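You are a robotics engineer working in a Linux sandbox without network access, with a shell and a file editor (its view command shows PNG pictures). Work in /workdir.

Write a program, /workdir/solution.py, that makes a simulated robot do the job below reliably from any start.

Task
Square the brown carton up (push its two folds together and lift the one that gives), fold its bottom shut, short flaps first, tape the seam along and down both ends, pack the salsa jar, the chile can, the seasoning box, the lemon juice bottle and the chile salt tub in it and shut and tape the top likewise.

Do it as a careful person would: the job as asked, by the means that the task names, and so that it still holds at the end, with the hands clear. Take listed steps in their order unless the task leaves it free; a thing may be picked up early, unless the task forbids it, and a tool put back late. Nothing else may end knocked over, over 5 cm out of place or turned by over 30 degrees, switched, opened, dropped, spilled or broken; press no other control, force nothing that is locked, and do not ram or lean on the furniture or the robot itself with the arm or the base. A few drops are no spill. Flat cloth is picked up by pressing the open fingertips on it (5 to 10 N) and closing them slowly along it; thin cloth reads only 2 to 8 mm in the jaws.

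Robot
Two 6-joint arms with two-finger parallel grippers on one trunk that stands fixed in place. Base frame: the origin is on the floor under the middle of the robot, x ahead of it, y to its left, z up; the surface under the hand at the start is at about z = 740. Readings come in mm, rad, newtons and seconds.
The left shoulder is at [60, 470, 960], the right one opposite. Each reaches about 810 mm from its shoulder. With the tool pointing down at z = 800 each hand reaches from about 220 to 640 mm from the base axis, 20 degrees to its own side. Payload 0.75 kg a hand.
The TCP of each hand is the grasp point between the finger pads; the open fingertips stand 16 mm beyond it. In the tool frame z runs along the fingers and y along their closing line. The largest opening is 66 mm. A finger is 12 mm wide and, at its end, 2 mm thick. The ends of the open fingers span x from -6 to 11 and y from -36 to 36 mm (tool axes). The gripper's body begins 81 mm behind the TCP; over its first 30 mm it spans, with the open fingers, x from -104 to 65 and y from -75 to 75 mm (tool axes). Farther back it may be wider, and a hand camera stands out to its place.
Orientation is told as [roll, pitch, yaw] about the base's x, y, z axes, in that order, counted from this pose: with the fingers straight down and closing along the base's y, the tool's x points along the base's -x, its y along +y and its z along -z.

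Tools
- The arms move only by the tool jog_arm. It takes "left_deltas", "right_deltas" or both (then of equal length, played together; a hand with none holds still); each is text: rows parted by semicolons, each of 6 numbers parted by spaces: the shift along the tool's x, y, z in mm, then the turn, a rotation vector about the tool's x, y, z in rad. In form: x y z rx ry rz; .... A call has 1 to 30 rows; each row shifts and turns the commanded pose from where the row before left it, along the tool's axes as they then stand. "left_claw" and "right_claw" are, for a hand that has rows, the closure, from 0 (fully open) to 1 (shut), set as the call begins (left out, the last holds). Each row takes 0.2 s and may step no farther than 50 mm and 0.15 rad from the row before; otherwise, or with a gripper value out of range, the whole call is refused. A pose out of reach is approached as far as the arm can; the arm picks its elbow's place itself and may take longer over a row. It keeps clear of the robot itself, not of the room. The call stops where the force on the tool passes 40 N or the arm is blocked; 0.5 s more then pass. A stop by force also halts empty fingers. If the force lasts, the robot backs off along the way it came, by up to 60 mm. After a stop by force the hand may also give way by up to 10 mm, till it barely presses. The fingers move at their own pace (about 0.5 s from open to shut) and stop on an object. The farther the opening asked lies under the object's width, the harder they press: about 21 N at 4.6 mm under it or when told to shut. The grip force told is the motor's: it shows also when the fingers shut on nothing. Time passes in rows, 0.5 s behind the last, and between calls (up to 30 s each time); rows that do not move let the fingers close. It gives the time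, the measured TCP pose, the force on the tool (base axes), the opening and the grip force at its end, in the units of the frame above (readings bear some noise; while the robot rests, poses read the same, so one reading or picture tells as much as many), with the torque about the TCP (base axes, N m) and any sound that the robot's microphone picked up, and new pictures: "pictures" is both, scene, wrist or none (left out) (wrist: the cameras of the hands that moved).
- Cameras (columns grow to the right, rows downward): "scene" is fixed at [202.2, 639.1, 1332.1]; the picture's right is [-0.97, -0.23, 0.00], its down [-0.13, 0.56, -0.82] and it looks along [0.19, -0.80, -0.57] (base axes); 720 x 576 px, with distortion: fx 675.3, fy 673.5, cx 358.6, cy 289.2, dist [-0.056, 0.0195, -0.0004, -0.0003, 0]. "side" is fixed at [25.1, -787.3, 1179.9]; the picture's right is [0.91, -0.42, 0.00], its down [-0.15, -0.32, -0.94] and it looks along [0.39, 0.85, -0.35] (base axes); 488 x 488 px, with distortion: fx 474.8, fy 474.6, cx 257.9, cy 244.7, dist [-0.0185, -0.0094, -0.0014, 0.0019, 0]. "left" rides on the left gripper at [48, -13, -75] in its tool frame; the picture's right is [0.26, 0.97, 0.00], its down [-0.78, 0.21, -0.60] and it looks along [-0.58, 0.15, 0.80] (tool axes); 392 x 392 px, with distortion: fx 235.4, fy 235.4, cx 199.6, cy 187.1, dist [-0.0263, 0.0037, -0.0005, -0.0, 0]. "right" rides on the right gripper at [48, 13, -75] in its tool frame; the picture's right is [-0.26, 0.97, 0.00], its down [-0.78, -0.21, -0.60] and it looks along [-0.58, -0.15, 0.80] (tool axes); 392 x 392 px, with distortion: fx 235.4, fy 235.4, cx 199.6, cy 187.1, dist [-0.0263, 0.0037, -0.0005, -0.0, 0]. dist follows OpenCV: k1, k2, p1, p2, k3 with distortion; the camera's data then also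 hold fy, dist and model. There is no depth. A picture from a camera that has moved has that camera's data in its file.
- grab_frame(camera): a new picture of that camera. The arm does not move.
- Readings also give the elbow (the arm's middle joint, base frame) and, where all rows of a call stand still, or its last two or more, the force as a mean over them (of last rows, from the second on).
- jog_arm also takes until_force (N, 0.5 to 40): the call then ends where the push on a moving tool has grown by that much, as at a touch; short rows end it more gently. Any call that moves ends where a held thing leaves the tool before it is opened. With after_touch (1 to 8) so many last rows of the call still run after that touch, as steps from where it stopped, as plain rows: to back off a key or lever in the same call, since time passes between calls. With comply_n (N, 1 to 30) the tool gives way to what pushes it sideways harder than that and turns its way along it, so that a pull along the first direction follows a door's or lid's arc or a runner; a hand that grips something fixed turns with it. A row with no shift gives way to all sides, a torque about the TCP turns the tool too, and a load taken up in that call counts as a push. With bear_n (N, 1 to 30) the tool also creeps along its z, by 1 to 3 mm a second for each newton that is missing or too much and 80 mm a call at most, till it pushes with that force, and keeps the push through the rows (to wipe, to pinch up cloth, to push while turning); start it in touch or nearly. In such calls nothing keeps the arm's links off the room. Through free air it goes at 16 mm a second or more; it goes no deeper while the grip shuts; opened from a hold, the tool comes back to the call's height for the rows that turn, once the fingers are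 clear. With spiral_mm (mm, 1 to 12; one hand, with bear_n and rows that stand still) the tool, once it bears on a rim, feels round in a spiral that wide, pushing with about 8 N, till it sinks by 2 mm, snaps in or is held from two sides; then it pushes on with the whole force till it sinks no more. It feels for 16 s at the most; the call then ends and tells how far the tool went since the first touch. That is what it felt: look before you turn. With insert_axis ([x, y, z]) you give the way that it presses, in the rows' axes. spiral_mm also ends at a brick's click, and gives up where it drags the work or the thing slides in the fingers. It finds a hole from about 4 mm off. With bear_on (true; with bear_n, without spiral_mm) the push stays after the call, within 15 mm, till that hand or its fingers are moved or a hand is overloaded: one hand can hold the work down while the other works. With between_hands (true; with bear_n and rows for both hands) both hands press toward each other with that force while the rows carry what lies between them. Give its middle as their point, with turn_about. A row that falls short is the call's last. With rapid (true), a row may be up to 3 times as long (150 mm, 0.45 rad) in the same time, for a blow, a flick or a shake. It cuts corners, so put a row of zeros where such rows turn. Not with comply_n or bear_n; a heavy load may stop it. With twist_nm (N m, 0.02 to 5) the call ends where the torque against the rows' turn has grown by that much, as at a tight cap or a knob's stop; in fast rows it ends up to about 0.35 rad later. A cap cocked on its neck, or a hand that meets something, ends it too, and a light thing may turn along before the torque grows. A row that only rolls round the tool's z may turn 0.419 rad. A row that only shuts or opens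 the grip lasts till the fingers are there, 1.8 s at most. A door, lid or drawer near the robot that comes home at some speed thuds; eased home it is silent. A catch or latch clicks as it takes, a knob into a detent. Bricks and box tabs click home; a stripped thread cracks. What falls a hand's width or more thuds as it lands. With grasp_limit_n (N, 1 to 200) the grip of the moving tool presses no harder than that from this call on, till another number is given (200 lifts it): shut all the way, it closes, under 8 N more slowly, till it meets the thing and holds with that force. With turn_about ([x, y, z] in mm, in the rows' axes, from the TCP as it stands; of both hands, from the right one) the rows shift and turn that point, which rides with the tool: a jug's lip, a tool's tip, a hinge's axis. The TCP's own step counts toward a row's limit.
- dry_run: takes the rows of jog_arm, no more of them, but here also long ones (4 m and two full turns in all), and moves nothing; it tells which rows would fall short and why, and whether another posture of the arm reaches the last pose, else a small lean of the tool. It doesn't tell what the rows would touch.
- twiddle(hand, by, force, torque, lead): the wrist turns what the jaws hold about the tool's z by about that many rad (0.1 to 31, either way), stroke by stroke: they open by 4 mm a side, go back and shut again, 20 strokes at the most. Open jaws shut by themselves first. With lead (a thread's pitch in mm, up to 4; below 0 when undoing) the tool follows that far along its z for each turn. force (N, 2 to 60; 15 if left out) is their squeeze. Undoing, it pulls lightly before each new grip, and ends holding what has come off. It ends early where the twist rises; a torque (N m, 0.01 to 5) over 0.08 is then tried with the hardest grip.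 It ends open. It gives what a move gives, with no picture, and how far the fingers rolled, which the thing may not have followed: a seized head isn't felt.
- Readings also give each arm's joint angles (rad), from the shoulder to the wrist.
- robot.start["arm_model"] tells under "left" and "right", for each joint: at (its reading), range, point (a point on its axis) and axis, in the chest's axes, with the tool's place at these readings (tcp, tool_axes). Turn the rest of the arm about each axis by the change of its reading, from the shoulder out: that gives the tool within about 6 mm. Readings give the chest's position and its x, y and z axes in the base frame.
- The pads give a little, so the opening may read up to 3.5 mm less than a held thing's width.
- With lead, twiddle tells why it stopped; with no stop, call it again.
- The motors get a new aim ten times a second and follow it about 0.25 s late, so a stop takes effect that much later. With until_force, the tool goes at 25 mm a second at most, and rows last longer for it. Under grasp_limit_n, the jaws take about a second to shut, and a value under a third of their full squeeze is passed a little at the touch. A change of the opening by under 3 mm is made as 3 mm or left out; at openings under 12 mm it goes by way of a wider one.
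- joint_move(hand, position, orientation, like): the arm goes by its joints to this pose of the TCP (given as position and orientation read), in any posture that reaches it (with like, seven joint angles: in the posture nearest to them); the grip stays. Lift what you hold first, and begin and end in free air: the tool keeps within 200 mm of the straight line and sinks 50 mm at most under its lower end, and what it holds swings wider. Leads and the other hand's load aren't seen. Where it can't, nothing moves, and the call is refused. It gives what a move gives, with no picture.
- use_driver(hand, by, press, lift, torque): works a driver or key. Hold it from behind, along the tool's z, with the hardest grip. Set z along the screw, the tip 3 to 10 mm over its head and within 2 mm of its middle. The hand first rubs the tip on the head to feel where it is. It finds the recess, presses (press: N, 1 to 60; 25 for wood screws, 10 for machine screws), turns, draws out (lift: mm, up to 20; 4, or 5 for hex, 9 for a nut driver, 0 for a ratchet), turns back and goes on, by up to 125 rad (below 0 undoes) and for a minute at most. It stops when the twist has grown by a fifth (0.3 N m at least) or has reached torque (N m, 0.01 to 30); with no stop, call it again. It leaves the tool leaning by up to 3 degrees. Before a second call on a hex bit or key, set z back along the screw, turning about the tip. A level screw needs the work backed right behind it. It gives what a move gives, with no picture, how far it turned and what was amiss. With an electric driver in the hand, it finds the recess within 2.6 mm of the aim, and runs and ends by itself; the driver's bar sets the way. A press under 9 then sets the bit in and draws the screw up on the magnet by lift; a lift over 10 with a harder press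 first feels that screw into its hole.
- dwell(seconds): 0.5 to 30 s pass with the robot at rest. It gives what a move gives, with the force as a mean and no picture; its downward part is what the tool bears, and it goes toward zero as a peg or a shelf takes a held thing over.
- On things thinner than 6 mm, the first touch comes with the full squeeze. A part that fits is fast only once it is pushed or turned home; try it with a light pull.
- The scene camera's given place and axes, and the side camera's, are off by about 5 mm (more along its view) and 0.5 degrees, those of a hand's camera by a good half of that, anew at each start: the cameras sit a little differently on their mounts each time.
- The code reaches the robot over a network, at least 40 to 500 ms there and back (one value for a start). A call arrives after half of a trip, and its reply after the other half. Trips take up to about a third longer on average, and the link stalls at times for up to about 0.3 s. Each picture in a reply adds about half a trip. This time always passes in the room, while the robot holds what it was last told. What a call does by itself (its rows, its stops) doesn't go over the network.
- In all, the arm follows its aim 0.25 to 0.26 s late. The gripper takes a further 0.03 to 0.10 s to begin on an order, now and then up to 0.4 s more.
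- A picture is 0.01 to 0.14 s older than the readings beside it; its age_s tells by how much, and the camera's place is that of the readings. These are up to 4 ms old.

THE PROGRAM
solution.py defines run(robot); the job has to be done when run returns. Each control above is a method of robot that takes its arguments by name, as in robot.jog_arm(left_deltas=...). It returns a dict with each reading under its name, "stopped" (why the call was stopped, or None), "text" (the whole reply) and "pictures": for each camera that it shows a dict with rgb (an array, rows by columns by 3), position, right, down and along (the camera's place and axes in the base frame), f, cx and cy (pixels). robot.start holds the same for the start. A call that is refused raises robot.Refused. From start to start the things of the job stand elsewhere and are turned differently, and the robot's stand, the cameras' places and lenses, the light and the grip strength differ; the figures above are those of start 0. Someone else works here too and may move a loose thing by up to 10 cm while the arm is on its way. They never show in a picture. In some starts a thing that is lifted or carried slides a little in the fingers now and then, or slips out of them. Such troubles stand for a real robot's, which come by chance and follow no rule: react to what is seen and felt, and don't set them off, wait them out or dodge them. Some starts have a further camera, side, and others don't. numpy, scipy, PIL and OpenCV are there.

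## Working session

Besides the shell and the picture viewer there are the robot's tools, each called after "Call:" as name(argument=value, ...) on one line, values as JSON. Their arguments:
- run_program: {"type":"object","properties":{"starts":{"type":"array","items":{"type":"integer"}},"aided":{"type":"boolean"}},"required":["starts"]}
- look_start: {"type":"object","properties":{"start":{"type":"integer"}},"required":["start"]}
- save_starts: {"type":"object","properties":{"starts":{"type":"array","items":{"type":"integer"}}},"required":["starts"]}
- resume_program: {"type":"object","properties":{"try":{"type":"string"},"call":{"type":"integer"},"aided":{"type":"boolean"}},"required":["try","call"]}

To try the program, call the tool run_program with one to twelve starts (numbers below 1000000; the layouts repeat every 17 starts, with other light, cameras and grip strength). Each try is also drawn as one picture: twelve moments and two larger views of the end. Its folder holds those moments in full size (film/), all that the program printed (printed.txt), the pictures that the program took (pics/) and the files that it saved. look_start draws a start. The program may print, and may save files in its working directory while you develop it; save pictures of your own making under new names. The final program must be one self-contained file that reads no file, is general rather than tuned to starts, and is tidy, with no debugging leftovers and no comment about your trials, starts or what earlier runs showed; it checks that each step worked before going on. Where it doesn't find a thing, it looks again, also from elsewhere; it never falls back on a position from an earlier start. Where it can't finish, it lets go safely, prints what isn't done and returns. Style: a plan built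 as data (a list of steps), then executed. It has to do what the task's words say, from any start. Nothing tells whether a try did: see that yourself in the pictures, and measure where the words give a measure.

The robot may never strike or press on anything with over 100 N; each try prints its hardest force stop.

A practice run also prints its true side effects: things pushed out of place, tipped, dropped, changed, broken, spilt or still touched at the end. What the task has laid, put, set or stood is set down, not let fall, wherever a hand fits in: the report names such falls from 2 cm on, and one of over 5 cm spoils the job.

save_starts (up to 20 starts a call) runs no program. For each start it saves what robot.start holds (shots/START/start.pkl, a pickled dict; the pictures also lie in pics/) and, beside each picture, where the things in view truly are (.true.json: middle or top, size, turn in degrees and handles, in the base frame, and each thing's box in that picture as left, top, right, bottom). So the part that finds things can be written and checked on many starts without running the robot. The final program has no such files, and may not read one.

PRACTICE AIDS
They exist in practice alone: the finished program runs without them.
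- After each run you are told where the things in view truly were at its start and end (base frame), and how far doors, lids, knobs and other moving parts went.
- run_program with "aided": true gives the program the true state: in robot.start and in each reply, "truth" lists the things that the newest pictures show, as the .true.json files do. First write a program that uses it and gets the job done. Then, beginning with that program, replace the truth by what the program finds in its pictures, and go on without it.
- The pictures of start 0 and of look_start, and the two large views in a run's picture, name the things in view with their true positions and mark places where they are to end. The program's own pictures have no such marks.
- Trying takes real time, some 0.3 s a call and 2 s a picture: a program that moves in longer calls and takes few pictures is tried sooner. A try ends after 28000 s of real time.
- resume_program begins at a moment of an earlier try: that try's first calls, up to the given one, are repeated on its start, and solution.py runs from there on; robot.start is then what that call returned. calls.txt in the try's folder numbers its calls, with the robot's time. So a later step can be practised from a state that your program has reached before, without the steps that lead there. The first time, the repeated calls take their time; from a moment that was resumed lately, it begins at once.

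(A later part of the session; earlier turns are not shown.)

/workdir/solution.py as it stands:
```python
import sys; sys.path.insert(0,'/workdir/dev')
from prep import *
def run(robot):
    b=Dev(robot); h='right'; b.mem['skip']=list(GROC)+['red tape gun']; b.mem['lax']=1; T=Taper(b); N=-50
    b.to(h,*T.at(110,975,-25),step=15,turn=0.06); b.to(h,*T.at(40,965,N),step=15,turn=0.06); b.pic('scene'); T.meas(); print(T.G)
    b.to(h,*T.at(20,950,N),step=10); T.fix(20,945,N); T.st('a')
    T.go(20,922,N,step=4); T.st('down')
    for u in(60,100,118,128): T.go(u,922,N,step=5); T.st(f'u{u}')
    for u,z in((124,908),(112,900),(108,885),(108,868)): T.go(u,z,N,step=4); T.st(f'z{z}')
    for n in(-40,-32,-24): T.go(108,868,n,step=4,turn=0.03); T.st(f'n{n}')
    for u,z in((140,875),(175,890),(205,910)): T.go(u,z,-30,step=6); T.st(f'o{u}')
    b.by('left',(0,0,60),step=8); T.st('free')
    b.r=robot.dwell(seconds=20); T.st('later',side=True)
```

```bash
cd /workdir; cat dev/base.py; cat dev/geo.py
```

```text
import numpy as np, json, os, sys, time, pickle
import resource; resource.setrlimit(resource.RLIMIT_CPU,(400,400))
from scipy.spatial.transform import Rotation as Rot
np.set_printoptions(precision=2, suppress=True, linewidth=200)
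R0 = np.diag([-1.0, 1.0, -1.0])
def rpy2R(o): return Rot.from_euler('xyz', o).as_matrix() @ R0
def R2rpy(R): return Rot.from_matrix(R @ R0).as_euler('xyz')
def rv(v): return Rot.from_rotvec(v).as_matrix()
def logR(R): return Rot.from_matrix(R).as_rotvec()
def unit(v): v=np.asarray(v,float); return v/np.linalg.norm(v)
def frame(z, y=None, x=None):
    z=unit(z)
    if y is not None:
        y=np.asarray(y,float); y=unit(y-z*(y@z)); x=np.cross(y,z)
    else:
        x=np.asarray(x,float); x=unit(x-z*(x@z)); y=np.cross(z,x)
    return np.column_stack([x,y,z])
def pose(r,h): return np.array(r[h+'_position'],float), rpy2R(r[h+'_orientation'])
def rows_between(p0,R0_,p1,R1,step=40,turn=0.12,n=None):
    w=logR(R0_.T@R1)
    if n is None: n=max(1,int(np.ceil(max(np.linalg.norm(p1-p0)/step,np.linalg.norm(w)/turn))))
    rows=[];R=R0_
    for i in range(n):
        rows.append(np.r_[R.T@((p1-p0)/n), w/n]); R=R@rv(w/n)
    return rows
def txt(rows): return '; '.join(' '.join('%.4f'%v for v in r) for r in rows)

class Kin:
    """product of exponentials from arm_model"""
    def __init__(s, m, chest):
        idx=[0,1,3,4,5,6]
        s.q0=np.array(m['at'])[idx]; s.lim=np.array(m['range'])[idx]
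        s.pt=np.array(m['point'])[idx]+chest; s.ax=np.array([unit(a) for a in np.array(m['axis'])[idx]])
        s.p0=np.array(m['tcp'])+chest
        u,_,vt=np.linalg.svd(np.array(m['tool_axes']).T); s.R0=u@vt
    def chain(s,q):
        R=np.eye(3); t=np.zeros(3); pts=[]; axs=[]
        for i in range(6):
            pts.append(R@s.pt[i]+t); axs.append(R@s.ax[i])
            Ri=rv(s.ax[i]*(q[i]-s.q0[i]))
            t=R@(s.pt[i]-Ri@s.pt[i])+t; R=R@Ri
        return R@s.p0+t, R@s.R0, np.array(pts), np.array(axs)
    def fk(s,q): return s.chain(q)[:2]
    def jac(s,q):
        p,R,pts,axs=s.chain(q)
        return np.vstack([np.cross(axs,p-pts).T,axs.T])
    def ik(s,p,R,q,iters=60):
        q=np.array(q,float); W=np.array([1,1,1,200,200,200.])
        for _ in range(iters):
            pc,Rc,pts,axs=s.chain(q)
            e=np.r_[p-pc,logR(R@Rc.T)]*W
            if np.linalg.norm(e)<0.05: break
            J=np.vstack([np.cross(axs,pc-pts).T,axs.T])*W[:,None]
            dq=J.T@np.linalg.solve(J@J.T+25*np.eye(6),e)
            dq*=min(1,0.3/np.abs(dq).max())
            q=np.clip(q+dq,s.lim[:,0],s.lim[:,1])
        return q,np.linalg.norm(e)
def q6(r,h): return np.array(r[h+'_joint angles'])[[0,1,3,4,5,6]]
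def q7(q): return [float(v) for v in np.insert(q,2,0.0)]

class Bot:
    def __init__(s,robot):
        s.robot=robot; s.r=robot.start; s.log=[]
        s.cmd={h:pose(s.r,h) for h in('left','right')}
        s.npic=0; s.mem={}; s.hist={}; s.truth=s.r.get('truth')
        if s.r.get('time_s',0)>0:
            import glob
            key=(s.r['time_s'],tuple(s.r['right_position']),tuple(s.r['left_position']))
            near=lambda k: abs(k[0]-key[0])<0.8 and np.abs(np.r_[k[1],k[2]]-np.r_[key[1],key[2]]).max()<1.0
            for f in sorted(glob.glob('/workdir/runs/*/hist.pkl'))[::-1]:
                try: H=pickle.load(open(f,'rb'))
                except Exception: continue
                ks=[k for k in H if near(k)]
                if ks: s.cmd,s.mem=pickle.loads(H[ks[0]]); break
            else: print('no saved state')
    def save(s):
        key=(s.r['time_s'],tuple(s.r['right_position']),tuple(s.r['left_position']))
        if (type(s.robot).__name__=='Fake'): return
        s.hist[key]=pickle.dumps((s.cmd,s.mem)); pickle.dump(s.hist,open('hist.pkl','wb'))
        s.log.append({k:v for k,v in s.r.items() if k not in('pictures','text')}); pickle.dump(s.log,open('replies.pkl','wb'))
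    def pose(s,h): return pose(s.r,h)
    def force(s,h): return np.array(s.r.get(h+'_mean force',s.r[h+'_wrist_force']))
    def jog(s,paths,claw={},**kw):
        """paths: hand -> list of (p,R) row poses"""
        n=max(len(v) for v in paths.values())
        for i0 in range(0,n,30):
            args=dict(kw); new={}
            m=min(30,n-i0)
            for h,pl in paths.items():
                p,R=s.cmd[h]; rows=[]
                for i in range(i0,i0+m):
                    p1,R1=pl[min(i,len(pl)-1)]
                    rows.append(np.r_[R.T@(p1-p),logR(R.T@R1)]); p,R=p1,R1
                args[h+'_deltas']=txt(rows); new[h]=(p,R)
                if h in claw: args[h+'_claw']=claw[h]
            s.r=s.robot.jog_arm(**args)
            s.cmd.update(new)
            if s.r['stopped']:
                print('  STOP',s.r['stopped'])
                for h in paths: s.cmd[h]=s.pose(h)
                s.save()
                if 'until_force' not in kw and not s.mem.get('lax'): raise SystemError('stop')
                break
            s.save()
        return s.r
    def line(s,a,b,step=40,turn=0.12,n=None):
        (p0,Ra),(p1,Rb)=a,b; p1=np.array(p1,float)
        w=logR(Ra.T@Rb)
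        if n is None: n=max(1,int(np.ceil(max(np.linalg.norm(p1-p0)/step,np.linalg.norm(w)/turn))))
        return [(p0+(p1-p0)*k/n,Ra@rv(w*k/n)) for k in range(1,n+1)]
    def go(s,tg,claw={},step=40,turn=0.12,**kw):
        tg={h:(np.array(p,float),R if R is not None else s.cmd[h][1]) for h,(p,R) in tg.items()}
        n=max(len(s.line(s.cmd[h],tg[h],step,turn)) for h in tg)
        return s.jog({h:s.line(s.cmd[h],tg[h],n=n) for h in tg},claw,**kw)
    def to(s,h,p,R=None,claw=None,**kw):
        return s.go({h:(p,R)},{h:claw} if claw is not None else {},**kw)
    def by(s,h,d,claw=None,**kw):
        return s.to(h,s.cmd[h][0]+np.array(d,float),None,claw,**kw)
    def claw(s,h,c,**kw): return s.jog({h:[s.cmd[h]]*2},{h:c},**kw)
    def settle(s,h,p,R=None,tol=1.5,n=4):
        p=np.array(p,float)
        for i in range(n):
            pm,Rm=s.pose(h); e=p-pm
            w=logR(R@Rm.T) if R is not None else np.zeros(3)
            if np.linalg.norm(e)<tol and np.linalg.norm(w)<0.015: break
            pc,Rc=s.cmd[h]; s.to(h,pc+e,rv(w)@Rc)
    def show(s,tag=''):
        o=f"{tag} t={s.r['time_s']}"
        for h in('left','right'):
            o+=f" | {h[0]} p={s.pose(h)[0].round(0)} d={(s.cmd[h][0]-s.pose(h)[0]).round(0)} F={s.force(h).round(0)} g={s.r[h+'_finger_gap']}"
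        print(o)
    def pic(s,cam,name=None):
        r=s.robot.grab_frame(camera=cam); pic=r['pictures'][cam]
        s.truth=r.get('truth')
        if name and not (type(s.robot).__name__=='Fake'):
            from PIL import Image
            Image.fromarray(pic['rgb']).save(name+'.png')
            pickle.dump(dict(pic=pic,r={k:v for k,v in s.r.items() if k!='pictures'},truth=r.get('truth'),cmd=dict(s.cmd)),open(name+'.pkl','wb'))
        return pic
def thing(truth,name):
    for t in truth or []:
        if t['name']==name: return t
def brief(truth):
    o=''
    for t in truth or []:
        n=t['name'].replace('brown carton','').strip() or 'carton'
        if 'now' in t: o+=f" {''.join(w[0] for w in n.split()).upper()}={t['now']:.0f}"
        elif n in('carton','red tape gun'): o+=f" {n}{np.array(t['centre']).astype(int)} yaw{t['yaw']:.0f} tilt{t['tilt']}"
    return o
CAMR={'left':np.array([[0.26,0.97,0.0],[-0.78,0.21,-0.60],[-0.58,0.15,0.80]]).T,'right':np.array([[-0.26,0.97,0.0],[-0.78,-0.21,-0.60],[-0.58,-0.15,0.80]]).T}
CAMP={'left':np.array([48,-13,-75.]),'right':np.array([48,13,-75.])}

def gun_pose(truth):
    from scipy.optimize import least_squares
    g=thing(truth,'red tape gun'); c=np.array(g['centre']); d=np.array(g['handles'][0])-c
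    hg=np.array([-93.8,-16.9,0]); best=None
    def f(w):
        R=rv(w); x=R[:,0]; hx=np.hypot(x[0],x[1])
        dy=(np.degrees(np.arctan2(x[1],x[0]))-g['yaw']+180)%360-180
        return np.r_[R@hg-d, 2*(np.degrees(np.arccos(np.clip(R[2,2],-1,1)))-g['tilt']), dy*hx*(hx>0.3)]
    rng=np.random.default_rng(0); sols=[]
    for k in range(12):
        r=least_squares(f,Rot.random(random_state=rng).as_rotvec()); sols.append((r.cost,rv(r.x)))
    sols.sort(key=lambda a:a[0])
    return c,sols
ROLLER=np.array([141.5,-50.5,0])
def gun_in_tool(b,h='right',prior=None):
    c,sols=gun_pose(b.truth); p,R=b.pose(h)
    good=[S for cost,S in sols if cost<sols[0][0]+4]
    Rg=max(good,key=lambda S:(R.T@S)[1,1] if prior is None else np.trace(prior.T@R.T@S))
    return R.T@(c+Rg@ROLLER-p), R.T@Rg
def gunR(n_deg,travel):
    """gun rotation: plane vertical, travel dir horizontal; n = direction of 'down' in gun frame"""
    t=unit(travel); d=np.array([0,0,-1.]); n=np.radians(n_deg)
    x=d*np.cos(n)+t*np.sin(n); y=d*np.sin(n)-t*np.cos(n)
    return np.column_stack([x,y,np.cross(x,y)])
def tool_for(G,roller,Rg):
    R=Rg@G[1].T; return np.array(roller,float)-R@G[0],R
def look(h,target,campos,up=(0,0,1)):
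    """tool pose so the hand camera at campos looks at target; picture 'up' (tool +x side) roughly along up"""
    z=unit(np.array(target,float)-campos); d=-np.array(up,float); d=unit(d-z*(d@z)); Rc=np.column_stack([np.cross(d,z),d,z])
    u,_,vt=np.linalg.svd(CAMR[h]); R=Rc@(u@vt).T
    return np.array(campos,float)-R@CAMP[h],R

def tipat(tip,R,off=(0,0,16)):
    return np.array(tip,float)-R@np.array(off,float),R
def rad(d): return np.radians(d)
UP=np.array([0,0,1.])
def hdir(deg): return np.array([np.cos(rad(deg)),np.sin(rad(deg)),0.])
def wall(t):
    for n,f in (('left wall',lambda a:a),('right wall',lambda a:a),('back wall',lambda a:180-a)):
        w=thing(t,'brown carton '+n)
        if w: return f(w['now'])
def status(b,n,save=False,cam='scene'):
    b.pic(cam,n if save else None); t=b.truth; c=thing(t,'brown carton')
    fl=''.join(f" {''.join(w[0] for w in x['name'].split()[2:4]).upper()}={x['now']:.0f}" for x in t if 'flap' in x['name'] and abs(x['now'])>2)
    b.show(f"{n} {c and [int(v) for v in c['centre']]} yaw{c and c['yaw']} tilt{c and c['tilt']} a={wall(t)}{fl}")
from base import *
def boxpts(lo,hi,d=8):
    g=[np.linspace(a,b,max(2,int(np.ceil((b-a)/d))+1)) for a,b in zip(lo,hi)]
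    P=np.stack(np.meshgrid(*g,indexing='ij'),-1).reshape(-1,3)
    return P[((P<=np.array(lo)+1e-6)|(P>=np.array(hi)-1e-6)).any(1)]
def hand_points(gap,side):
    """tool frame; returns dict part->points"""
    F=[]
    for t in np.arange(0,86,6.):
        w=min(6+22*t/58,28); yi=gap/2+min(t,60)*0.1; yo=gap/2+2+min(t,60)*0.42
        for s in(-1,1):
            for x in np.linspace(-w,w,3):
                F+= [(x,s*yi,16-t),(x,s*yo,16-t)]
    cy=-13 if side=='left' else 13
    return dict(finger=np.array(F),rail=boxpts((-22,-75,-92),(22,75,-69)),cam=boxpts((44,cy-10,-89),(65,cy+10,-66)),
        mount=boxpts((-112,-33,-129),(-22,33,-89)),body=boxpts((-35,-32,-230),(35,32,-92),14))
GROC={'salsa jar':(28,76),'chile can':(27,60),'lemon juice bottle':(21,84),'chile salt tub':(21.5,82),'seasoning box':(42,78)}
def sd_cyl(P,c,r,top): 
    a=np.hypot(P[:,0]-c[0],P[:,1]-c[1])-r; z=P[:,2]-top
    return np.where((a>0)&(z>0),np.hypot(a,z),np.maximum(a,z))
def sd_box(P,c,yaw,sx,sy,top):
    u=hdir(yaw); v=np.cross(UP,u); d=P-np.r_[c[:2],0]
    q=np.stack([abs(d@u)-sx/2,abs(d@v)-sy/2,P[:,2]-top],1)
def obstacles(T,skip=()):
    O={'table':lambda P:P[:,2]-740,'platform':lambda P:sd_box(P,np.array([-135,0]),0,600,1200,833)}
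    for n,t in T.items():
        if n in skip: continue
        if n=='seasoning box': O[n]=lambda P,t=t:sd_box(P,np.array(t['centre']),t['yaw'],76,34,818)
        elif n in GROC: O[n]=lambda P,t=t,n=n:sd_cyl(P,t['centre'],GROC[n][0],740+GROC[n][1])
        elif n=='red tape gun':
            c=np.array(t['centre']); u=hdir(t['yaw']); v=np.cross(UP,u)
            O['roll']=lambda P,c=c,u=u,v=v:sd_cyl(P,c+36*u+8.5*v,54,798)
            O['handle']=lambda P,c=c,u=u,v=v,t=t:sd_box(P,c-89*u-17*v,t['yaw'],128,20,784)
            O['nose']=lambda P,c=c,u=u,v=v,t=t:sd_box(P,c+115*u-35*v,t['yaw'],80,60,795)
    return O
def clearance(h,p,R,gap,O,thr=6):
    out=[]
    for part,P in hand_points(gap,h).items():
        W=p+P@R.T
        for n,f in O.items():
            if part=='finger' and n=='table': continue
            d=f(W).min()
            if d<thr: out.append((n,part,round(float(d))))
    return out
class Dev(Bot):
    def __init__(s,robot):
        super().__init__(robot); s.mem.setdefault('T',{}); s.mem.setdefault('skip',[]); s.note(s.r.get('truth'))
        st=robot.start
        if 'arm_model' in st: s.mem['kin']={h:Kin(st['arm_model'][h],np.array(st['chest position'])) for h in('left','right')}
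        s.kin=s.mem.get('kin')
    def note(s,truth):
        for t in truth or []: s.mem['T'][t['name']]=t
    def pic(s,cam,name=None):
        p=super().pic(cam,name); s.note(s.truth); return p
    def T(s,n): return s.mem['T'].get(n)
    def jog(s,paths,claw={},**kw):
        O=obstacles(s.mem['T'],s.mem['skip'])
        for h,pl in paths.items():
            gap=66*(1-claw[h]) if h in claw else s.r[h+'_finger_gap']; worst={}
            for p,R in pl[::-2]:
                for n,part,d in clearance(h,p,R,gap,O,0): worst[n,part]=min(d,worst.get((n,part),9))
            if worst: print('  COLL',h,worst)
            if s.kin:
                q,e=s.follow(h,pl)
                if e>3:
                    print('  IK',h,round(e),q)
                    if not (type(s.robot).__name__=='Fake'): raise SystemError('ik')
        return super().jog(paths,claw,**kw)
    def iks(s,h,p,R):
        K=s.kin[h]; out=[]; q0=q6(s.r,h)
        for f in (0,1.4,-1.4):
            for w in (1.2,0.4,-0.6):
                for ro in (-2.2,0,2.2):
                    q,e=K.ik(np.array(p,float),R,[q0[0],0.5,1.4,f,w,ro],40)
                    if e<1 and not any(abs(q-o).max()<0.05 for o in out): out.append(q)
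        return out
    def follow(s,h,pl,q=None):
        q=q6(s.r,h) if q is None else q; worst=0
        for p,R in pl: q,e=s.kin[h].ik(p,R,q,15); worst=max(worst,e)
        return q,worst
    def route(s,h,p,R,step=45,turn=0.14):
        """straight line; rolls the long way round if the short way hits a limit"""
        p0,Ra=s.cmd[h]; p=np.array(p,float)
        ax=np.cross(Ra[:,2],R[:,2]); ang=np.arctan2(np.linalg.norm(ax),Ra[:,2]@R[:,2]); sw=unit(ax)*ang if ang>1e-6 else np.zeros(3)
        ro=logR((rv(sw)@Ra).T@R)[2]; best=None
        for r in (ro,ro-np.sign(ro)*2*np.pi):
            n=max(1,int(np.ceil(max(np.linalg.norm(p-p0)/step,np.hypot(ang,r)/turn))))
            pl=[(p0+(p-p0)*k/n,rv(sw*k/n)@Ra@rv([0,0,r*k/n])) for k in range(1,n+1)]
            e=s.follow(h,pl)[1]
            if e<2: return pl
            if best is None or e<best[0]: best=(e,pl)
        return best[1]
    def fly(s,tg,claw={},**kw):
        return s.jog({h:s.route(h,*t) for h,t in tg.items()},claw,**kw)
    def hop(s,h,p,R,q=None):
        if q is None: q=min(s.iks(h,p,R),key=lambda q:abs(q-q6(s.r,h)).sum())
        s.r=s.robot.joint_move(hand=h,position=[float(x) for x in p],orientation=[float(x) for x in R2rpy(R)],like=q7(q))
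        s.cmd[h]=(np.array(p,float),R); s.save()
    def score(s,h,q,pl):
        K=s.kin[h]; m=9
        for p,R in pl:
            q,e=K.ik(p,R,q,30)
            if e>2: return -e
            m=min(m,(q-K.lim[:,0]).min(),(K.lim[:,1]-q).min(),abs(q[4])*1.5)
        return m
    def enter(s,h,pl,claw=None):
        """go to pl[0] in a posture from which pl can be followed"""
        pl=[pl[0]]+sum([s.line(a,b_,25,0.12) for a,b_ in zip(pl,pl[1:])],[])
        r=s.route(h,*pl[0]); q,e=s.follow(h,r)
        if e<2 and s.score(h,q,pl)>0.25 and s.score(h,q6(s.r,h),r)>0.15:
            return s.jog({h:r},{} if claw is None else {h:claw})
        Q=s.iks(h,*pl[0]); sc=[s.score(h,q,pl) for q in Q]
        q=Q[int(np.argmax([min(x,0.5)-0.01*abs(q-q6(s.r,h)).sum() for x,q in zip(sc,Q)]))]
        print('  hop',h,q,np.round(sc,2)); s.hop(h,*pl[0],q)
        if claw is not None: s.claw(h,claw)
```

```bash
cd /workdir; cat dev/prep.py dev/exp_shorts.py dev/exp_longs.py dev/exp_gunpick.py
```

```text
from geo import *
SH={'left':np.array([60,470,0.]),'right':np.array([60,-470,0.])}
DOWN=frame(-UP,x=(-1,0,0))
def park(b,h,name,spot,lean):
    b.mem['skip']=list(GROC)
    for k in range(2):
        t=b.T(name); c=np.array(t['centre']); top=t['foot_top_z'][1]
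        def R(at):
            d=unit((at-SH[h])*[1,1,0]); 
            if name=='seasoning box' and at is c: d=hdir(t['yaw']); d*=np.sign(d@(at-SH[h]))
            return frame(d*np.sin(rad(lean))-UP*np.cos(rad(lean)),x=-d)
        g=np.r_[c[:2],top-(18 if 'lemon' not in name else 36)]; Rg=R(c)
        b.fly({h:(np.r_[g[:2],880],Rg)},{h:0}); b.to(h,g+50*UP); b.settle(h,g+50*UP,Rg,tol=2,n=1)
        b.pic(h)
        if np.linalg.norm(b.T(name)['centre']-c)<3: break
    b.by(h,(0,0,-50),step=15); b.claw(h,1); z0=b.pose(h)[0][2]
    b.by(h,(0,0,195)); s=np.array([*spot,0.])
    b.fly({h:(np.r_[spot,z0+195],R(s))}); b.by(h,(0,0,-105),step=12); b.claw(h,0); b.by(h,(0,0,80))
def clear7(b):
    b.pic('scene'); b.pic('side')
    park(b,'left','salsa jar',(60,240),0)
    park(b,'left','seasoning box',(20,140),0)
    park(b,'left','chile can',(90,60),20)
    b.fly({'left':((330,280,980),DOWN)})
    park(b,'right','chile salt tub',(50,-220),15)
    park(b,'right','lemon juice bottle',(60,-110),20)
    b.fly({'right':((330,-200,980),DOWN)})
def carton(b):
    c=b.T('brown carton'); C=np.array(c['centre']); C[2]=740; u=hdir(c['yaw']); return C,u,np.cross(UP,u)
def side_R(u,v,s,psi,lean):
    """hand on side s (+1 right, -1 left) pointing at the short wall; wrist offset psi from up toward far"""
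    o=UP*np.cos(rad(psi))+v*np.sin(rad(psi))
    return frame(-s*u*np.sin(rad(lean))-o*np.cos(rad(lean)),x=-o)
def roll_over(b,M,M2,u,v,psi0,dpsi,st,lift=50,lean=65,sq=12,claw=0.2,u2=None):
    S={'left':-1,'right':1}
    def at(M,psi,d,u=u,v=v): return {h:tipat(M+s*u*(109+d),side_R(u,v,s,psi,lean),(6,0,16)) for h,s in S.items()}
    
    for h in S: b.enter(h,[t[h] for t in(at(M+130*UP,psi0,55),at(M,psi0,0),at(M+lift*UP,psi0,0),at(M2+lift*UP,psi0+dpsi/2,0),at(M2+lift*UP,psi0+dpsi,0),at(M2,psi0+dpsi,0))],claw)
    b.go(at(M,psi0,25),step=15)
    for h,t in at(M,psi0,15).items(): b.settle(h,*t,tol=2,n=2)
    off={h:b.cmd[h][0]-at(M,psi0,15)[h][0] for h in S}
    def go(t,**k): b.go({h:(p+off[h],R) for h,(p,R) in t.items()},**k)
    go(at(M,psi0,-sq),step=4); st('squeeze',True)
    top=max(M[2],M2[2])+lift
    go(at(np.r_[M[:2],top],psi0,-sq),step=10); st('lifted',True)
    for k in range(1,7):
        P=M+(M2-M)*k/6; go(at(np.r_[P[:2],top],psi0+dpsi*k/6,-sq),turn=0.08,step=10)
        if k%3==0: st(f'turn{k}',True)
    go(at(M2-6*UP,psi0+dpsi,-sq),step=6); st('down',True)
    go(at(M2-6*UP,psi0+dpsi,35),step=6); st('open',True)
def stand_up(b,h,M2,u2,st,gam=25,p0=22,roll=1):
    C,u,v=carton(b); s=1 if h=='right' else -1
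    bw=b.T('brown carton back wall'); P=np.array(bw['centre'])-93*v
    def R(phi,u):
        v=np.cross(UP,u); f=v*np.cos(rad(phi))-UP*np.sin(rad(phi)); n=UP*np.cos(rad(phi))+v*np.sin(rad(phi))
        return frame(f*np.cos(rad(gam))-s*u*np.sin(rad(gam)),y=roll*n)
    R0_=R(p0,u); v2=np.cross(UP,u2); P2=M2+93*UP+72*v2
    top=np.r_[P2[:2],1025]; A=P+90*v+90*UP; B=(A+top)/2; B[2]=1025
    path=[tipat(P-70*R0_[:,2]+40*UP,R0_),tipat(P-60*R0_[:,2],R0_),tipat(P,R0_),tipat(A,R0_),tipat(B,R(55,u2)),tipat(top,R(90,u2)),tipat(P2,R(90,u2))]
    b.enter(h,path,0); b.to(h,*path[1]); b.to(h,*path[2],step=15); b.settle(h,*path[2],tol=3,n=2); st('at',True)
    b.claw(h,1); st('pinched',True)
    for k in(3,4,5): b.to(h,*path[k],step=15,turn=0.08); st(f'p{k}',True)
    b.to(h,*path[6],step=8); st('down',True)
S={'left':-1,'right':1}
def standing(b):
    g=lambda n:np.array(b.T('brown carton'+n)['centre'])
    M=(g('')+g(' back wall'))/2; M[2]=0; u=hdir(b.T('brown carton')['yaw']); u=u*np.sign(-u[1]); return M,u,np.cross(UP,u)
def brief(b,n,save=False,cam='scene'):
    b.pic(cam,n if save else None); t=b.truth; c=thing(t,'brown carton')
    fl=''.join(f" {''.join(w[0] for w in x['name'].split()[2:4]).upper()}={x['now']:.0f}" for x in sorted(t,key=lambda x:x['name']) if 'flap' in x['name'] and abs(x['now'])>2)
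    o=f"{n} {c and [int(v) for v in c['centre']]} y{c and int(c['yaw'])} t{c and c['tilt']} a={wall(t)}{fl} t={b.r['time_s']:.0f}"
    f=lambda a:','.join(str(int(round(x))) for x in a)
    for h in b.mem.get('watch',S): o+=f" |{h[0]} {f(b.pose(h)[0])} d{f(b.cmd[h][0]-b.pose(h)[0])} F{f(b.force(h))} g{b.r[h+'_finger_gap']:.0f}"
    print(o)
def gun_true(b,h='right'):
    g=thing(b.truth,'red tape gun') or b.T('red tape gun'); c=np.array(g['centre']); d=np.array(g['handles'][0])-c
    z=-b.pose(h)[1][:,0]; e=unit(-d); z=unit(z-e*(z@e)); f=np.cross(z,e); a=np.arctan2(16.9,93.8)
    x=e*np.cos(a)-f*np.sin(a); Rg=np.column_stack([x,np.cross(z,x),z]); return c+Rg@ROLLER,Rg
class Taper:
    def __init__(s,b,h='right'):
        s.b=b; s.h=h; b.pic('scene'); s.M,s.u,s.v=standing(b); s.meas()
    def meas(s):
        r,Rg=gun_true(s.b); p,R=s.b.pose(s.h); s.G=(R.T@(r-p),R.T@Rg)
    def at(s,u,z,n,v=0): return tool_for(s.G,s.M+u*s.u+v*s.v+z*UP,gunR(n,s.u))
    def st(s,n,save=True,side=False):
        b=s.b; b.pic('scene',n if save else None); r,Rg=gun_true(b); M,u,v=standing(b); d=r-M; t=b.truth; c=thing(t,'brown carton')
        fl=''.join(f" {''.join(w[0] for w in x['name'].split()[2:4]).upper()}={x['now']:.0f}" for x in t if 'flap' in x['name'] and abs(x['now'])>5 and ('front' in x['name'] or 'back' in x['name']))
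        f=lambda a:','.join(str(int(round(x))) for x in a)
        print(n,'roller',f([d@u,d@v,d[2]]),'n',int(np.degrees(np.arctan2(-Rg[2,1],-Rg[2,0]))),'M',f(M[:2]),c and (c['yaw'],c['tilt']),fl,'d',f(b.cmd[s.h][0]-b.pose(s.h)[0]),'F',f(b.force(s.h)),'g',b.r[s.h+'_finger_gap'],[x['name'] for x in t if 'tape' in x['name'] and 'gun' not in x['name']],b.r['time_s'])
        if side: b.pic('side',n+'_s')
    def fix(s,u,z,n,k=2):
        for i in range(k):
            s.b.pic('scene'); r,Rg=gun_true(s.b); s.b.by(s.h,s.M+u*s.u+z*UP-r)
        s.off=s.b.cmd[s.h][0]-s.at(u,z,n)[0]
    def go(s,u,z,n,v=0,**k):
        p,R=s.at(u,z,n,v); r=s.b.to(s.h,p+s.off,R,**k)
        if 'sound' in r['text'] or 'heard' in r['text']: print('   ',[l for l in r['text'].split('\n') if 'sound' in l or 'heard' in l])
import sys; sys.path.insert(0,'/workdir/dev')
from prep import *
def run(robot):
    b=Dev(robot)
    st=lambda n,s=False: brief(b,n,s)
    st('s'); M,u,v=standing(b)
    def at(i,z,lean,gap=66):
        o={}
        for h,s in S.items():
            R=frame(-s*u*np.sin(rad(lean))-UP*np.cos(rad(lean)),x=-v)
            sy=np.sign(R[:,1]@(-s*u))
            o[h]=tipat(M+s*u*(105-i)+z*UP,R,(0,sy*(gap/2+1),16))
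        return o
    b.by('right',(0,0,40))
    b.fly(at(-25,1040,35),{'left':0,'right':0}); b.go(at(-25,972,35),step=15); st('a',True)
    for k,(i,z,l) in enumerate([(5,968,35),(25,962,32),(42,945,28),(48,917,25),(46,897,25),(42,882,25)]):
        b.go(at(i,z,l),step=8); st(f'f{k}',k>2)
    for g in(54,42,30,18):
        b.go(at(42-(66-g)*0.9,882-(66-g)*0.2,25,g),{h:1-g/66 for h in S},step=3); st(f'g{g}',g==18)
    b.go(at(42,882,25),{h:0 for h in S},step=6); b.go(at(46,917,25),step=8); st('r0'); b.go(at(46,1000,25),step=10); st('r1',True)
import sys; sys.path.insert(0,'/workdir/dev')
from prep import *
def run(robot):
    b=Dev(robot)
    st=lambda n,s=False: brief(b,n,s)
    st('s'); M,u,v=standing(b); L=55
    def at(h,phi,back=0,r=54):
        s=S[h]; rho=UP*np.cos(rad(phi))-s*v*np.sin(rad(phi))
        R=frame(-s*u*np.sin(rad(L))-rho*np.cos(rad(L)),x=-rho)
        return tipat(M+s*v*71+918*UP+r*rho+s*74*u-back*R[:,2],R)
    b.go({h:(b.cmd[h][0]+60*UP+S[h]*60*u,None) for h in S},{h:0 for h in S})
    for h in S: b.enter(h,[at(h,0,90),at(h,0),at(h,35),at(h,55),at(h,55,70)])
    b.go({h:at(h,0) for h in S},step=15)
    b.go({h:at(h,0) for h in S},{h:1 for h in S}); b.go({h:at(h,0) for h in S})
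    for phi in(20,40,54): b.go({h:at(h,phi) for h in S},step=8,turn=0.08)
    st('f',True)
    def press(h,phi,r=46):
        s=S[h]; rho=UP*np.cos(rad(phi))-s*v*np.sin(rad(phi)); n=UP*np.sin(rad(phi))+s*v*np.cos(rad(phi))
        return tipat(M+s*v*71+918*UP+r*rho+7*n+s*35*u,frame(-s*u*np.sin(rad(35))-UP*np.cos(rad(35)),x=-v))
    for h in S:
        b.go({h:at(h,35)},step=8); b.jog({h:[at(h,35)]*2},{h:0.6}); b.to(h,*at(h,30,80),step=12); st('r'+h); M,u,v=standing(b)
        p,R=press(h,-5,55); b.fly({h:(p+60*UP,R)},{h:1}); b.to(h,p,step=15)
        for phi in(25,45,65,85,108): b.to(h,*press(h,phi),step=6); st(f'{h}{phi}',phi in(45,108))
    b.go({h:(b.cmd[h][0]+90*UP+S[h]*20*v,None) for h in S},step=10); st('up',True)
    b.by('right',(0,-150,40))
    RH=frame(u*np.sin(rad(35))-UP*np.cos(rad(35)),x=u); M,u,v=standing(b)
    H=M-75*u
    b.fly({'left':tipat(H+1000*UP,RH)},{'left':0}); b.to('left',*tipat(H+945*UP,RH),step=10); st('h0',True)
    b.to('left',*tipat(H+902*UP,RH),step=6); st('h2',True)
import sys; sys.path.insert(0,'/workdir/dev')
from prep import *
def gst(b,n,save=True):
    b.pic('scene',n if save else None); g=thing(b.truth,'red tape gun')
    if not g: print(n,'no gun'); return
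    G=gun_in_tool(b); print(n,g['centre'],'tilt',g['tilt'],'roller in tool',G[0].round(0),'gun x in tool',G[1][:,0],'y',G[1][:,1],b.pose('right')[0].round(0),b.force('right').round(1),b.r['right_finger_gap'],b.r['right_gripper_force'])
    return G
def run(robot):
    b=Dev(robot); h='right'; b.mem['skip']=list(GROC)+['red tape gun']
    g=b.T('red tape gun'); x=hdir(g['yaw']); H=np.array(g['handles'][0])
    R=frame(-UP,x=-x)
    b.enter(h,[(H+250*UP,R),(H,R),(H+330*UP+150*x,R),(np.array([310,-170,1130.]),rv([0.55,0,0])@R)],0); b.to(h,H+40*UP); b.settle(h,H+40*UP,R,n=2); b.by(h,(0,0,-44),step=12); b.claw(h,1); b.claw(h,1); gst(b,'grip')
    N=H+246*x
    for a in(15,30,45,60,75):
        b.to(h,N-246*x*np.cos(rad(a))+246*UP*np.sin(rad(a))-0.5*a*x,step=15); gst(b,f'a{a}',a>50)
    b.by(h,(-40,0,70),step=15); gst(b,'up')
    for f in(14,9):
        b.claw(h,1,grasp_limit_n=f); b.claw(h,1); gst(b,f'l{f}')
    b.claw(h,1,grasp_limit_n=200); b.claw(h,1); gst(b,'t'); b.pic('right','hand'); b.pic('side','side')
```

```bash
cd /workdir; cat /tmp/c1.py; echo -------; cat /tmp/c2.py; echo ------; cat runs/040*/solution.py; echo -----; cat runs/043*/solution.py; echo ----; cat runs/055*/solution.py
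```

```text
exec(open('/workdir/dev/lab.py').read())
s=int(sys.argv[1]); X=pickle.load(open(f'/workdir/runs/068_start{s}/D.pkl','rb')); t=X['truth']['brown carton']
b=np.array(X['truth']['brown carton back wall']['centre'])-t['centre']; car=flat_carton(np.array(t['centre']),np.degrees(np.arctan2(b[1],b[0]))); PL=car.plates(); out=[]; ims=[]
for x in X['D']:
    h=x['h']; K=Linkage(h,X['start']); tool=K.pose(x['read']); pic=Picture(h,x['pic'])
    for sd in(-1,1): pic.hide(tool[0]+finger_points(66,sd)@tool[1].T,pic.told,9)
    best=None
    o=Outline(pic,pic.told,PL); sc,_=o.response(34); sc=cv2.GaussianBlur(sc,(5,1),1.2); r=o.pixels-pic.middle; P=o.points(PL)
    J=np.stack([((pic.project(P,(pic.told[0],pic.told[1]@turn(e*1e-3)))[0]-o.pixels)*o.normal).sum(1)*1e3 for e in np.eye(3)],1)
    G=np.array(list(itertools.product(np.arange(-.1,.101,.007),np.arange(-.1,.101,.007),np.arange(-.09,.091,.015))))
    idx=np.clip((G@J.T).round().astype(int)+34,0,68); S=sc[np.arange(len(P)),idx].mean(1); w=G[S.argmax()]
    z=np.r_[0,0,0,w]; f=lambda z:(pic.told[0]+z[:3],pic.told[1]@turn(z[3:])); pr=np.r_[[15]*3,[.1]*3]
    for sg in(4,3,2,2,1.5,1.5,1.2,1.2):
        o=Outline(pic,f(z),PL); d,wt=o.match(sg); P=o.points(PL); wt=wt/(1+(d/sg)**2)
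        J=np.stack([((pic.project(P,f(z+e*pr*1e-3))[0]-o.pixels)*o.normal).sum(1)*1e3 for e in np.eye(6)],1)
        H=J.T@(J*wt[:,None])/4+np.eye(6); z=z+pr*np.linalg.solve(H,J.T@(wt*d)/4-z/pr)
    c=f(z); W=c[1]@pic.told[1].T; tip=c[0]+W@(tool[0]-pic.told[0])-tool[0]
    print(h[0],np.degrees(x['read']).round(0),len(P),wt.mean().round(2),'rot',np.degrees(tool[1].T@turn_of(W)),'tcp',tip,'sd',np.sqrt(np.diag(np.linalg.inv(H)))[:3]*15)
    out.append(dict(x,pose=c,H=H/np.outer(pr,pr),z=z,q=x['read'],P=pic,fit=wt.mean())); ims.append(draw(pic,c,car,1,im=draw(pic,pic.told,car,1,(255,0,255))))
sheet(ims[::4],4); pickle.dump([{k:v for k,v in o.items() if k not in('P','truth','r')} for o in out],open(f'/tmp/views{s}.pkl','wb'))
-------
exec(open('/workdir/dev/lab.py').read())
from scipy.optimize import least_squares
def loads(K,q):
    e,w,p,R=K.links(q); out=heading(np.degrees(K.side*q[0])); pitch=cross(UP,out)
    fore=unit(w-e); wp=about(2,K.side*q[0])@about(1,q[1]+q[2]-np.pi/2)@about(0,K.side*q[3])@[0,1,0]
    hand=(w+R@[-12,0,95],0.9); fa=((e+w)/2,0.8); ua=((K.shoulder+e)/2,0.8)
    T=lambda at,ax,ms:sum(m*cross(c-at,-UP)@ax for c,m in ms)*9.81e-3
    return np.array([0,T(K.shoulder,pitch,[hand,fa,ua]),T(e,pitch,[hand,fa]),T(w,fore*K.side,[hand]),T(w,wp,[hand]),T(w,R[:,2]*K.side,[hand])])
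for s in(7,3):
  X=pickle.load(open(f'/workdir/runs/068_start{s}/D.pkl','rb')); V=pickle.load(open(f'/tmp/views{s}.pkl','rb'))
  for h in HANDS:
    K=Linkage(h,X['start']); v=[x for x in V if x['h']==h]; th=np.median([x['fit'] for x in v])*.9; v=[x for x in v if x['fit']>th]
    for x in v:
        x['told']=Picture(h,x['pic']).told; x['tool']=K.pose(x['q']); x['tau']=loads(K,x['q']); x['L']=np.linalg.cholesky(x['H']).T; x['way']=np.clip((x['q']-x['q0'])/.01,-1,1)
    for name,use in(('off',[1,0,0,0]),('+flex',[1,1,0,0]),('+gback',[1,1,1,0]),('+way',[1,1,0,1]),('all',[1,1,1,1])):
        def res(z,raw=False):
            r=[]
            for x in v:
                q=x['q']+z[:6]+use[1]*z[12:18]*x['tau']+use[2]*z[18:24]*np.tanh(x['tau']/.03)+use[3]*z[24:30]*x['way']; p,R=K.pose(q); p0,R0=x['tool']
                c=p+R@(R0.T@(x['told'][0]-p0)+z[6:9]*1e2); C=R@R0.T@x['told'][1]@turn(z[9:12])
                r.append(x['L']@(np.r_[c-x['told'][0],turn_of(x['told'][1].T@C)]-x['z']))
            return np.array(r) if raw else np.r_[np.concatenate(r),z/np.r_[[.04]*6,[.03]*3,[.006]*3,[.02]*6,[.015]*12]]
        f=least_squares(res,np.zeros(30),loss='soft_l1',f_scale=2); z=f.x; chi=(res(z,1)**2).sum(1)
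        print(s,h,len(v),name,'chi med %.1f mean %.1f'%(np.median(chi),chi.mean()),'off',z[:6]*1e3,'cam',z[6:9]*100,z[9:12]*1e3,*[z[12+6*k:18+6*k]*1e3 for k in range(3) if use[k+1]])
------
import sys; sys.path.insert(0,'/workdir/dev')
from prep import *
def run(robot):
    b=Dev(robot)
    st=lambda n,s=False: status(b,n,s)
    st('s'); C,u,v=carton(b)
    oR=(0,-34,16)
    def RR(lean): return frame(-u*np.sin(rad(lean))-UP*np.cos(rad(lean)),x=-v)
    CR=C+105*u+35*v
    def tip(): p,R=b.pose('right'); d=p+R@oR-CR; print('   tip',np.array([d@u,d@v,d[2]]).round(1))
    b.to('right',*tipat(CR+155*u+30*UP,RR(25),oR))
    b.to('right',*tipat(CR+155*u-3*UP,RR(25),oR),step=10); tip()
    b.to('right',*tipat(CR+126*u+2*UP,RR(25),oR),step=4); st('a1'); tip()
    def arc(a,r=120): return tipat(CR+4*UP+r*(u*np.cos(rad(a))+UP*np.sin(rad(a))),RR(25),oR)
    for k,a in enumerate([8,15,24,34,44]):
        b.to('right',*arc(a),step=5); st(f'b{k}',True); tip()
    for k,a in enumerate([30,12]):
        b.to('right',*arc(a,136),step=8); st(f'c{k}',True); tip()
    b.by('left',25*v+40*UP); st('d',True)
-----
import sys; sys.path.insert(0,'/workdir/dev')
from prep import *
def run(robot):
    b=Dev(robot)
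    st=lambda n,s=False: status(b,n,s)
    st('s'); C,u,v=carton(b)
    oR=(0,-34,16)
    def RR(lean): return frame(-u*np.sin(rad(lean))-UP*np.cos(rad(lean)),x=-v)
    CR=C+105*u
    def tip(): p,R=b.pose('right'); d=p+R@oR-CR; print('   tip',np.array([d@u,d@v,d[2]]).round(1))
    def arc(a,r=120): return tipat(CR+4*UP+r*(u*np.cos(rad(a))+UP*np.sin(rad(a))),RR(25),oR)
    LF=C-105*u
    RL=frame(u*np.sin(rad(42))-UP*np.cos(rad(42)),x=-u)
    b.by('left',(0,0,90)); b.by('right',30*u)
    b.fly({'left':tipat(LF-18*u+100*UP,RL),'right':tipat(CR+165*u+40*UP,RR(25),oR)},{'left':0})
    b.go({'left':tipat(LF-18*u-4*UP,RL),'right':tipat(CR+160*u+10*UP,RR(25),oR)},step=15)
    CR=CR-12*u
    b.to('right',*tipat(CR+128*u+12*UP,RR(25),oR),step=5); st('c',True); tip()
    for k,a in enumerate([20,32,45,60,75,90,105]):
        b.to('right',*arc(a),step=8); st(f'd{k}',True); tip()
    b.by('left',-60*u+30*UP,step=15); b.by('left',-60*u+160*UP); st('e',True)
    for k,(a,r) in enumerate([(120,112),(135,104),(150,96),(165,90),(182,88),(150,85),(120,82),(95,82)]):
        b.to('right',*arc(a,r),step=8); st(f'f{k}',True); tip()
    b.by('right',50*u+20*UP,step=10); st('g',True)
----
import sys; sys.path.insert(0,'/workdir/dev')
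from prep import *
def run(robot):
    b=Dev(robot)
    st=lambda n,s=False: status(b,n,s)
    st('s')
    b.by('right',(0,-60,80))
    h='left'; c=np.array([90,60,0.]); d=unit((c-SH[h])*[1,1,0]); R=frame(d*np.sin(rad(20))-UP*np.cos(rad(20)),x=-d)
    g=np.r_[c[:2],875]; b.fly({h:(g+120*UP,R)},{h:0}); b.to(h,g+45*UP); b.by(h,(0,0,-45),step=15); b.claw(h,1); b.show()
    assert b.r['left_finger_gap']>40
    b.by(h,(0,0,140)); b.by(h,(-140,190,0)); b.by(h,(0,0,-146),step=12); b.claw(h,0); b.by(h,(0,0,140)); b.fly({h:((300,300,1040),DOWN)})
    stand_up(b,'right',np.array([300,0,863.]),hdir(-90),st,roll=-1,p0=25)
    b.claw('right',0.5); st('open',True); b.by('right',(0,-30,90)); st('up',True)
```

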